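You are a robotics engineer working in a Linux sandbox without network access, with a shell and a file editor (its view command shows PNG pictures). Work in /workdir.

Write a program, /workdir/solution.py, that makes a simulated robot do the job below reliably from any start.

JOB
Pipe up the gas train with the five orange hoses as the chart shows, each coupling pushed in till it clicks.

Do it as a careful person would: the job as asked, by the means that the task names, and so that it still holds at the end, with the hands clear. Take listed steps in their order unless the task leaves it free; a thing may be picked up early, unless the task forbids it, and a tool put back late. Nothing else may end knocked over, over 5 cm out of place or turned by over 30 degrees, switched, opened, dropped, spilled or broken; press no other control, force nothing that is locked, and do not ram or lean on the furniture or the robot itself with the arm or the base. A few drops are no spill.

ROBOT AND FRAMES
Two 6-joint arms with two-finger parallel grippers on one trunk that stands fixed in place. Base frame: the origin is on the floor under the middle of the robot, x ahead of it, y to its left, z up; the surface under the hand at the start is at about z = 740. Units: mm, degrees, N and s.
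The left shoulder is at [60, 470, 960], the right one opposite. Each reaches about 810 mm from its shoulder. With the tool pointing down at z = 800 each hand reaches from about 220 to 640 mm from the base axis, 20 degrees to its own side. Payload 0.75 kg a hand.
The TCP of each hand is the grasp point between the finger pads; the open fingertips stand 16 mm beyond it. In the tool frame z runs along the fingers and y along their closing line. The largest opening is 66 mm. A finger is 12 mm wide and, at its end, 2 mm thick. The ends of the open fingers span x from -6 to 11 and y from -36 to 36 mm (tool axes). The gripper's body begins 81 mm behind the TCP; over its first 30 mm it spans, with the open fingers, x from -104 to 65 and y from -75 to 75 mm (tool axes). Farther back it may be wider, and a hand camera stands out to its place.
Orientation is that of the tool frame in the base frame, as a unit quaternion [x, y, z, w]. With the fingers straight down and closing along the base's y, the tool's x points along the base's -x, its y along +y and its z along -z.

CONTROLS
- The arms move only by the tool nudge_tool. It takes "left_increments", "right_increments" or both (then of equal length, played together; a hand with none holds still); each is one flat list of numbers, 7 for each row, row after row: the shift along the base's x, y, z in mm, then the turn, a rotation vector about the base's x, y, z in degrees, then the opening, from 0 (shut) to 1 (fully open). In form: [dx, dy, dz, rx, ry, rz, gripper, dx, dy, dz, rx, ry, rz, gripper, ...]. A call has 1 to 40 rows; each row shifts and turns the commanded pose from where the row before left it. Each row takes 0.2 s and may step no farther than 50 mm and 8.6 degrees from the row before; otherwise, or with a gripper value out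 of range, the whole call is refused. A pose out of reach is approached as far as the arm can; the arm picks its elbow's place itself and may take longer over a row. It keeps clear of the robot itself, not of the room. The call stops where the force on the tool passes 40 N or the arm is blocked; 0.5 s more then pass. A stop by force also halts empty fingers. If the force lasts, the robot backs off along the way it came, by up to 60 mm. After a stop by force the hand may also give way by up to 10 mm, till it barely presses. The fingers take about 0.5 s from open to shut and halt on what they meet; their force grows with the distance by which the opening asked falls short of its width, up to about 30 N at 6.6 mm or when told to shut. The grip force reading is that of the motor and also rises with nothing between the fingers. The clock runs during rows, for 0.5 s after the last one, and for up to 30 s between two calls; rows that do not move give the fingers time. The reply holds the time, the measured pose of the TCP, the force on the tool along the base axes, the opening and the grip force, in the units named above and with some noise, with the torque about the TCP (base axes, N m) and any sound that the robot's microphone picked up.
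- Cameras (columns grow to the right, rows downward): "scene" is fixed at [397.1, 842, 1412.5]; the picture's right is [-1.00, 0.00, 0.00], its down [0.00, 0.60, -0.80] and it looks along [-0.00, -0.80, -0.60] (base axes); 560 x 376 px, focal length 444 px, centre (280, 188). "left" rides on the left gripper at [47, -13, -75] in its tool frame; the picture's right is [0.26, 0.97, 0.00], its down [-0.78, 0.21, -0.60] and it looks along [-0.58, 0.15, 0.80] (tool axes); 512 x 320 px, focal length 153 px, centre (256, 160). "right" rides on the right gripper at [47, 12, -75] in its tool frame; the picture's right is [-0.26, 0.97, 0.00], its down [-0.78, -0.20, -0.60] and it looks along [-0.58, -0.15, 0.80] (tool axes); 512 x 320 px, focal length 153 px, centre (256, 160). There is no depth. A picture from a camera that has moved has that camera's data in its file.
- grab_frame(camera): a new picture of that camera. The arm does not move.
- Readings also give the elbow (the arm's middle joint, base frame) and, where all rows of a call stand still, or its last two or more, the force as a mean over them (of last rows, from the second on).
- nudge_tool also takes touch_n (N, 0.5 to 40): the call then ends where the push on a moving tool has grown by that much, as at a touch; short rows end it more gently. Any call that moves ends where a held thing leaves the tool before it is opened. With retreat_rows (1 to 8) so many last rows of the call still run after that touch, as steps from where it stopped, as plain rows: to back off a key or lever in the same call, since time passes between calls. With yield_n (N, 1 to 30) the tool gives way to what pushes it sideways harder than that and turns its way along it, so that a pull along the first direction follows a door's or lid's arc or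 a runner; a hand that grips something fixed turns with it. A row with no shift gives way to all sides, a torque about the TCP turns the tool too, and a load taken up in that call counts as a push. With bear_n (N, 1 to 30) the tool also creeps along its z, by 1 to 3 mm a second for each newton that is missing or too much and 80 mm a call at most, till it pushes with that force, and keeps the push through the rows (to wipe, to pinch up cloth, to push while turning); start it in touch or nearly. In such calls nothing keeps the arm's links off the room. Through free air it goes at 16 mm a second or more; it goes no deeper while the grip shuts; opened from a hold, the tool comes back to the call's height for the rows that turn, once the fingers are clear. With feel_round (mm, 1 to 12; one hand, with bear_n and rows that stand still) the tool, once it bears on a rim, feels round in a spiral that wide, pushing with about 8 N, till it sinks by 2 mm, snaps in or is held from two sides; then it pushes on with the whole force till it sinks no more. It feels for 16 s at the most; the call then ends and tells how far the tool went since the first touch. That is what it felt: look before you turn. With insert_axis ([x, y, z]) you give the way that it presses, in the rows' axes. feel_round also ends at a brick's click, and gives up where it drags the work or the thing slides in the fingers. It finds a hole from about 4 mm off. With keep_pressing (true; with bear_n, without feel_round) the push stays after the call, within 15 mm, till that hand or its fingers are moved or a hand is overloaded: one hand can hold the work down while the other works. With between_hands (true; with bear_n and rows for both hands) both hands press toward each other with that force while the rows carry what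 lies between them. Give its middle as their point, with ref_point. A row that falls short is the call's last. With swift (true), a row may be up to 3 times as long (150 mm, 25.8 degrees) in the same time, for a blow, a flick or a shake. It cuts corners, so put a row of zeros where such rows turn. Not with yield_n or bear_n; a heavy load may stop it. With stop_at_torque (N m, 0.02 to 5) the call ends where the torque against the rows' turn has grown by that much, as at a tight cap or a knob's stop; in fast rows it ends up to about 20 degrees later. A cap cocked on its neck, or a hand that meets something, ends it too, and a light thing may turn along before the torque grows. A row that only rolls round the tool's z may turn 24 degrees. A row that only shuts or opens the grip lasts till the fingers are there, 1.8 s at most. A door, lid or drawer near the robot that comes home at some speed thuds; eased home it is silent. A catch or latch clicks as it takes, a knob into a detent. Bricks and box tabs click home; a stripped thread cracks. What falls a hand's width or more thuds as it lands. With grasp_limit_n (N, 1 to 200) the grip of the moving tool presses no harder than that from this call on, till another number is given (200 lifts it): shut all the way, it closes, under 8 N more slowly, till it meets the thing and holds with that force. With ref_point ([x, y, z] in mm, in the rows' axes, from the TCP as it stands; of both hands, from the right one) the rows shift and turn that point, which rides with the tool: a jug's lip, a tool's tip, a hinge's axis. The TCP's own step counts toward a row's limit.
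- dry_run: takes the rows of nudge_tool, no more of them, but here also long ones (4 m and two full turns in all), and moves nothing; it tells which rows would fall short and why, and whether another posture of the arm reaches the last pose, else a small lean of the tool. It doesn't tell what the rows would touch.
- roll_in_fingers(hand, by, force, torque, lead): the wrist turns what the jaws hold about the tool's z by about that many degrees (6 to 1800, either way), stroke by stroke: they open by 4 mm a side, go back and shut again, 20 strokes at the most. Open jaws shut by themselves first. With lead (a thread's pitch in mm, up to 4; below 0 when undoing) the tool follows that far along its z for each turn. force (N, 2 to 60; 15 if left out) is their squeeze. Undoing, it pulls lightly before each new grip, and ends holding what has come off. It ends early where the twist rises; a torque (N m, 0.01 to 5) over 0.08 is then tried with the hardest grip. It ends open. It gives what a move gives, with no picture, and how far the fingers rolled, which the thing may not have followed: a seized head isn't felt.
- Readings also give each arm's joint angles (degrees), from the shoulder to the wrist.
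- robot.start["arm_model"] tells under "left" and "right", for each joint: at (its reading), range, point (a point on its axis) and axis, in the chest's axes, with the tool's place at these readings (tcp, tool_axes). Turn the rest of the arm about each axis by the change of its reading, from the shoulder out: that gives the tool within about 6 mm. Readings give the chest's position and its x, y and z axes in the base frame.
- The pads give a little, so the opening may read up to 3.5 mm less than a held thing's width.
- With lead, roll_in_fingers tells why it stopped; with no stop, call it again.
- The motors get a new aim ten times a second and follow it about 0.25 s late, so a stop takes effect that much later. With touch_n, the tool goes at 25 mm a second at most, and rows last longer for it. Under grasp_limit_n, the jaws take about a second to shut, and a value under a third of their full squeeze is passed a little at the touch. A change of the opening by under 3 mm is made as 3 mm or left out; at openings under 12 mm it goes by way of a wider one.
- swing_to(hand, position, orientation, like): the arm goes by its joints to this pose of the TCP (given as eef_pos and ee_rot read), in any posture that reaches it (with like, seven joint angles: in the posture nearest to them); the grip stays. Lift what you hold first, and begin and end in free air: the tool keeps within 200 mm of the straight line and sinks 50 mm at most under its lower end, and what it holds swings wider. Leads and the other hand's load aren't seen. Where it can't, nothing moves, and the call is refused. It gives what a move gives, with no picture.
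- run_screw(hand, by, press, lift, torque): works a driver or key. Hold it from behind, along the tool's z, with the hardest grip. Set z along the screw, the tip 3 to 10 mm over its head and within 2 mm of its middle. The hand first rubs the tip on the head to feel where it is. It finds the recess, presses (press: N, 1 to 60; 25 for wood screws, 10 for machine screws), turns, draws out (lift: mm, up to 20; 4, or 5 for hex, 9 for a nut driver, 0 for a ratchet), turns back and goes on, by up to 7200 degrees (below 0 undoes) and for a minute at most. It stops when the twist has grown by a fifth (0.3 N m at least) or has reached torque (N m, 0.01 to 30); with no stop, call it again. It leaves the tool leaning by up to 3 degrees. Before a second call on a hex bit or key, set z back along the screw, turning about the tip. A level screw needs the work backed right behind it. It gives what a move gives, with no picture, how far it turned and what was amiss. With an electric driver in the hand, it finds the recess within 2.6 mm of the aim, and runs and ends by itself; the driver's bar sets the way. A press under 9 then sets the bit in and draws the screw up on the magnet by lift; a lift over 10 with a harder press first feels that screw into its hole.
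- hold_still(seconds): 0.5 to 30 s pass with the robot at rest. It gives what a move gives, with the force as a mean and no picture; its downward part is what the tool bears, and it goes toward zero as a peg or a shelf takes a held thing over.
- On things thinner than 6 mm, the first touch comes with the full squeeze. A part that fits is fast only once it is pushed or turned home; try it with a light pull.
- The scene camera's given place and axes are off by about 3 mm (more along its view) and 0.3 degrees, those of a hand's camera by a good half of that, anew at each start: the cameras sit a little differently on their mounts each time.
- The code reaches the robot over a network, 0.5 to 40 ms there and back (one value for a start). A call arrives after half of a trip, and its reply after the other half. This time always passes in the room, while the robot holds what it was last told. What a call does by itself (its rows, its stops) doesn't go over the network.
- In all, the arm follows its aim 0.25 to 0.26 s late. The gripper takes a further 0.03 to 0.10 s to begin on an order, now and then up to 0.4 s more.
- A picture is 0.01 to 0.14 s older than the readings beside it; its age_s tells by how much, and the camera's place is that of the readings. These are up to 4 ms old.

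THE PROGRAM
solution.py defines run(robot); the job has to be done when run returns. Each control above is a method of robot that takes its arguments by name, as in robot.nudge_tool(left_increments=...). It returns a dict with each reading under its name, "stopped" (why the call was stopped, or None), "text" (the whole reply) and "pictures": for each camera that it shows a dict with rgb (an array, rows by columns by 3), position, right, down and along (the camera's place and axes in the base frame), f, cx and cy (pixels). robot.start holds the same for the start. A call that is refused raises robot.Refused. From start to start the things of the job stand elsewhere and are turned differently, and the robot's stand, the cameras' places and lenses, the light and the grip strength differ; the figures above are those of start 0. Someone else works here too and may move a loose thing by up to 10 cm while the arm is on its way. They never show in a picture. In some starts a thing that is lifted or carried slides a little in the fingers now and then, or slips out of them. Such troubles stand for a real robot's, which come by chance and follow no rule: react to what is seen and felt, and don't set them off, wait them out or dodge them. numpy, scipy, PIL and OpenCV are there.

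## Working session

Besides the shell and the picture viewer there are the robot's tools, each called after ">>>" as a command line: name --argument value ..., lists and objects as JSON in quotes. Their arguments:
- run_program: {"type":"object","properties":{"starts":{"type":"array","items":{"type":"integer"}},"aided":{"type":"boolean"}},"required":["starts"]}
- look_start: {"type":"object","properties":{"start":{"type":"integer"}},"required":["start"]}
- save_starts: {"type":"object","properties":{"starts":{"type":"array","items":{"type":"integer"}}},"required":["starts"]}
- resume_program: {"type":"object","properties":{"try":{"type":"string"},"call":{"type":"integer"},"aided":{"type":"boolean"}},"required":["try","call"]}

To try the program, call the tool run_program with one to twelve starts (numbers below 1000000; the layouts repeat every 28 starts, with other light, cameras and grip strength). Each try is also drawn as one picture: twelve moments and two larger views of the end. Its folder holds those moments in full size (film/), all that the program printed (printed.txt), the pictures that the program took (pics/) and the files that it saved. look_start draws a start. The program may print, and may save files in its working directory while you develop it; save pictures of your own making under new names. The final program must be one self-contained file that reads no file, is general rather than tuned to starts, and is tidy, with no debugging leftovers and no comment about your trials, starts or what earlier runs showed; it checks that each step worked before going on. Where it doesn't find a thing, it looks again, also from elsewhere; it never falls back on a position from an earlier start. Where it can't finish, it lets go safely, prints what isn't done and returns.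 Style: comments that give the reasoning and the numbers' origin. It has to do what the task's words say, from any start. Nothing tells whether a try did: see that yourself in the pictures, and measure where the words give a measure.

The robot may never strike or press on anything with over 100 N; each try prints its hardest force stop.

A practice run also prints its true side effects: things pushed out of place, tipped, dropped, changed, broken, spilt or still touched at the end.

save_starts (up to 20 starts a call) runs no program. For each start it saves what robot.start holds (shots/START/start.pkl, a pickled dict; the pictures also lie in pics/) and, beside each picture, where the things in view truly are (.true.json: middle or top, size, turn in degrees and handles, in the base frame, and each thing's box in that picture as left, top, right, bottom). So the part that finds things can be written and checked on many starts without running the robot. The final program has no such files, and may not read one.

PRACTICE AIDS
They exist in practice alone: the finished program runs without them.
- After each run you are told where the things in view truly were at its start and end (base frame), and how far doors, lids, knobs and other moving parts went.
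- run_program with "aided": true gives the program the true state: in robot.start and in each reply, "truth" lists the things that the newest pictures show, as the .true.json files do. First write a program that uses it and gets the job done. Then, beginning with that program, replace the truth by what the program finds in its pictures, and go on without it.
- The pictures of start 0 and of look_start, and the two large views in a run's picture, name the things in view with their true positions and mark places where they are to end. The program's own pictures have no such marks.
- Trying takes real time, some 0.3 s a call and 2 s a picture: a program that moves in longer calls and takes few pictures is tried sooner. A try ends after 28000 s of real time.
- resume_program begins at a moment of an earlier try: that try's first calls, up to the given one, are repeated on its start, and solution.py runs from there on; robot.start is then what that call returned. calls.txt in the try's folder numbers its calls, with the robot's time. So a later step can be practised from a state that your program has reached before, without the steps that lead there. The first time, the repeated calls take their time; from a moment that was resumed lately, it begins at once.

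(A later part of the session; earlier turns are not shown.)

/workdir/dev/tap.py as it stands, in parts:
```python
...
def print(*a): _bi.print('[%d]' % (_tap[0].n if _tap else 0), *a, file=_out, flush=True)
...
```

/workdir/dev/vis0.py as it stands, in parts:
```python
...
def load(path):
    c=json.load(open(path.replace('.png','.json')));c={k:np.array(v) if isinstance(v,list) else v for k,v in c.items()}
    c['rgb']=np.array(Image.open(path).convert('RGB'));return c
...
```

```bash
cd /workdir && cmp solution.py tmp/final_060.py && echo same && wc -l solution.py && grep -nE "open\(|pickle|truth|imwrite|\.save\(" solution.py; ls runs/061_start504482; ls runs/061_start504482/pics | tail -12; ls runs/061_start504482/film; cat runs/061_start504482/printed.txt | tail -30
```

```text
same
2167 solution.py
calls.txt
film
film.png
pics
printed.txt
solution.py
619_right.json
619_right.png
622_right.json
622_right.png
624_right.json
624_right.png
626_right.json
626_right.png
633_left.json
633_left.png
635_left.json
635_left.png
00_0s.png
01_30s.png
02_80s.png
03_113s.png
04_154s.png
05_215s.png
06_321s.png
07_433s.png
08_534s.png
09_612s.png
10_725s.png
11_807s.png
```

View /workdir/runs/061_start504482/film.png

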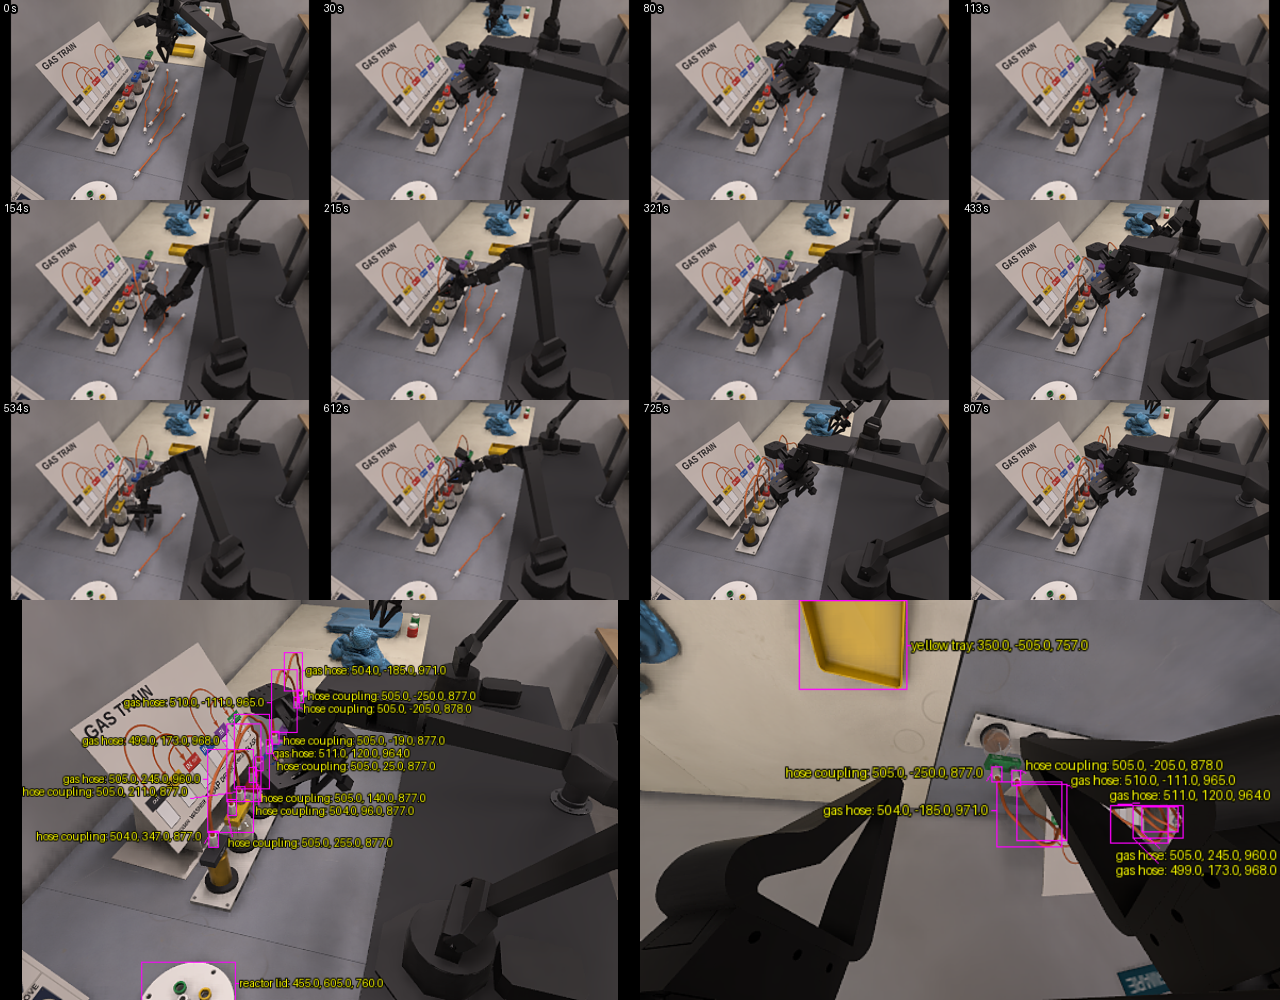

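```bash
cd /workdir && tail -30 runs/061_start504482/calls.txt | cut -c1-200; ls runs/061_start504482/pics | grep png | tail -30
```

```text
558 765.9 s nudge_tool
559 767.5 s nudge_tool
560 768.8 s nudge_tool
561 770.3 s nudge_tool
562 771.9 s nudge_tool
563 773.4 s nudge_tool
564 774.9 s nudge_tool
565 776.2 s nudge_tool
566 778.0 s nudge_tool
567 779.3 s nudge_tool
568 779.3 s grab_frame
569 780.7 s nudge_tool
570 784.7 s nudge_tool
571 784.7 s grab_frame
572 786.3 s nudge_tool
573 786.3 s grab_frame
574 788.5 s nudge_tool
575 788.5 s grab_frame
576 792.0 s nudge_tool
577 793.3 s swing_to
578 795.4 s nudge_tool
579 797.8 s nudge_tool
580 798.9 s swing_to
581 800.7 s nudge_tool
582 800.7 s grab_frame
583 802.3 s nudge_tool
584 802.3 s grab_frame
585 804.2 s nudge_tool
586 805.4 s swing_to
587 807.5 s nudge_tool
531_left.png
534_right.png
536_right.png
539_left.png
541_left.png
546_left.png
551_left.png
554_left.png
556_left.png
558_left.png
569_left.png
573_left.png
576_right.png
578_right.png
579_scene.png
581_right.png
586_right.png
588_right.png
590_right.png
594_right.png
597_right.png
599_right.png
601_right.png
605_right.png
619_right.png
622_right.png
624_right.png
626_right.png
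633_left.png
635_left.png
```

```bash
cd /workdir && python3 - <<'E'
import json,cv2,numpy as np
d='runs/061_start504482/pics/'
tiles=[]
for n in ['619_right','622_right','624_right','626_right','633_left','635_left']:
    im=cv2.imread(d+n+'.png'); j=json.load(open(d+n+'.json'))
    P=np.array([505,-113,877.])-np.array(j['position'])
    z=P@np.array(j['along']); u=j['cx']+j['f']*(P@np.array(j['right']))/z; v=j['cy']+j['f']*(P@np.array(j['down']))/z
    print(n,round(u),round(v),round(z),np.round(j['position']))
    im=cv2.resize(im,None,fx=1.5,fy=1.5,interpolation=cv2.INTER_CUBIC)
    cv2.circle(im,(int(u*1.5),int(v*1.5)),28,(255,255,0),1)
    cv2.putText(im,n,(5,18),0,0.6,(255,255,255),1)
    tiles.append(im)
cv2.imwrite('tmp/check_504482.png',np.vstack([np.hstack(tiles[i:i+2]) for i in (0,2,4)]))
E
```

```text
619_right 308 113 217 [ 402. -328.  890.]
622_right 297 102 237 [ 262. -201.  916.]
624_right 217 121 241 [256. -71. 917.]
626_right 195 133 291 [261.  87. 915.]
633_left 70 77 235 [264. 193. 913.]
635_left -19 55 231 [264. 326. 913.]
```

View /workdir/tmp/check_504482.png

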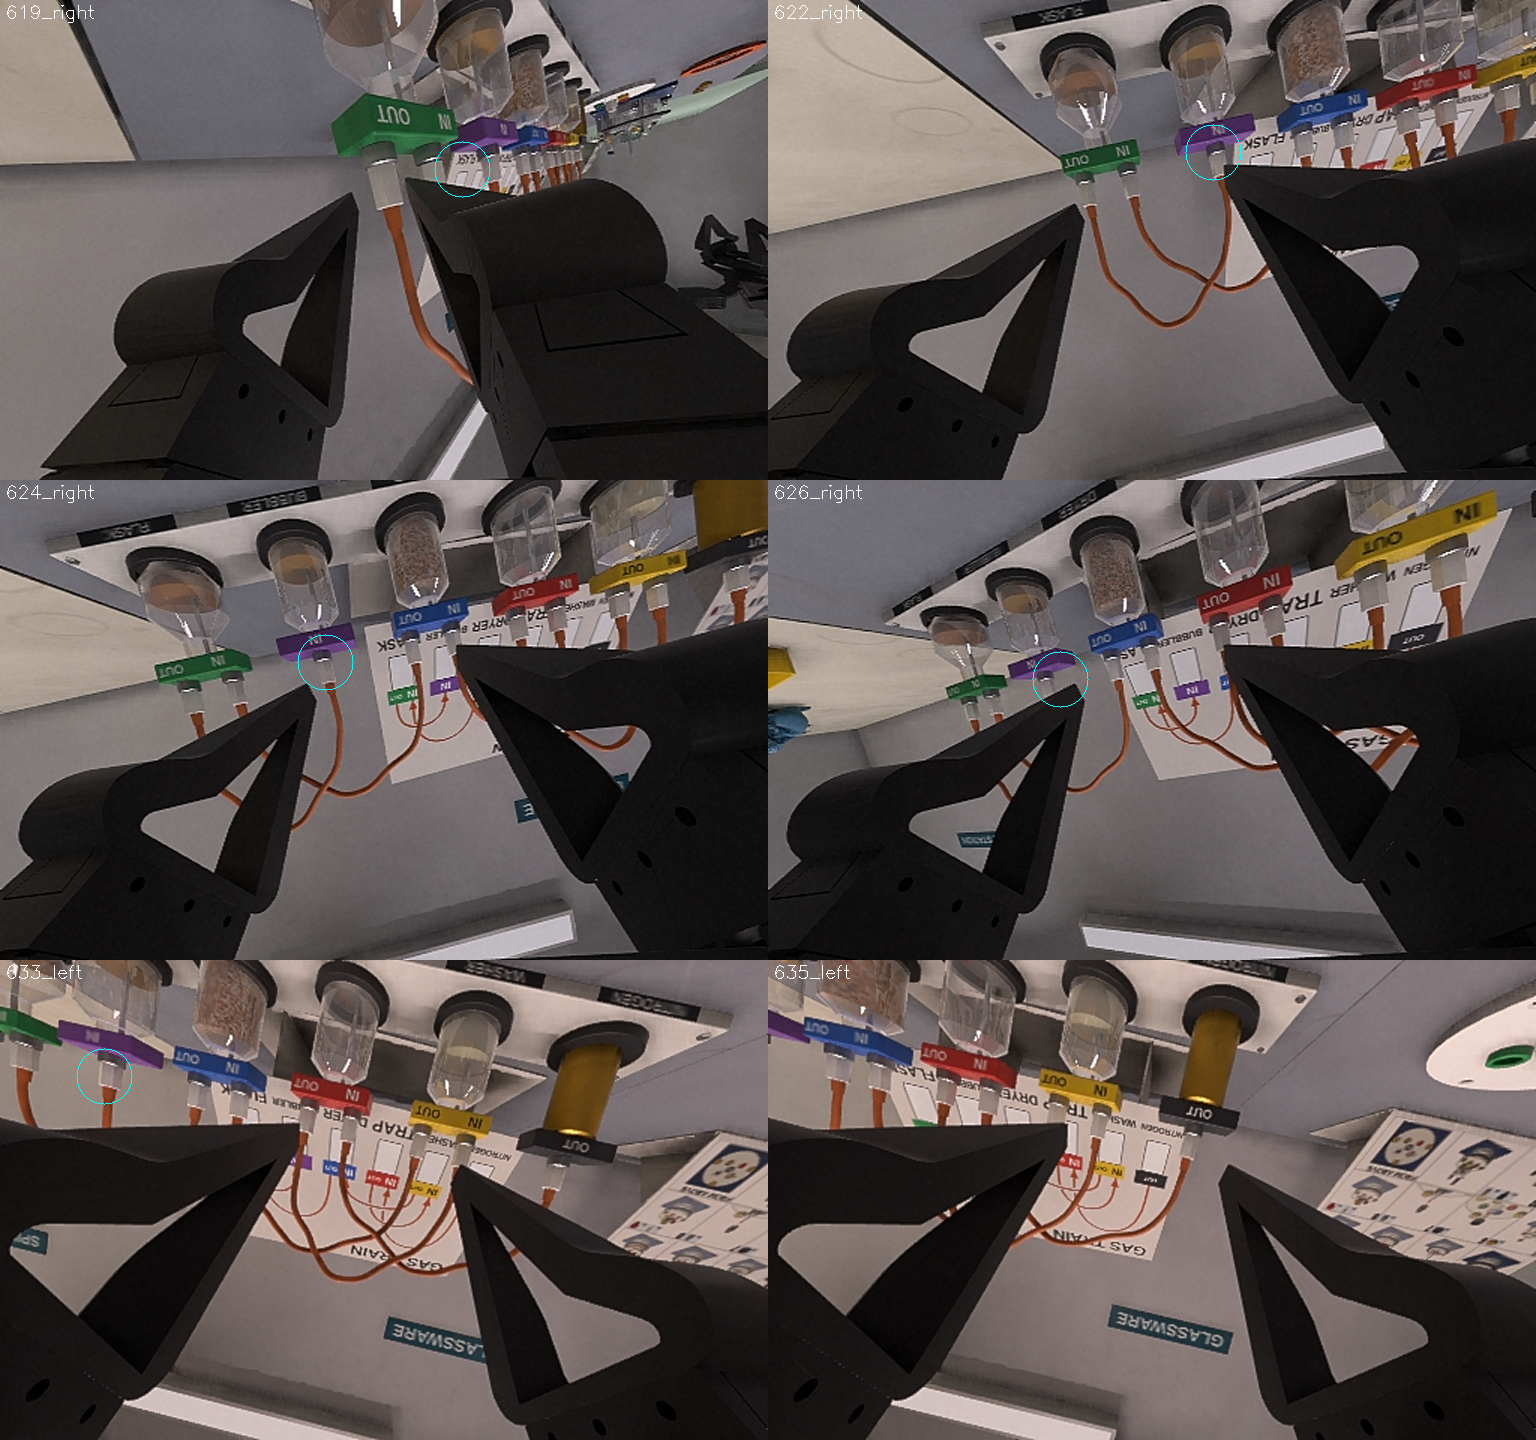

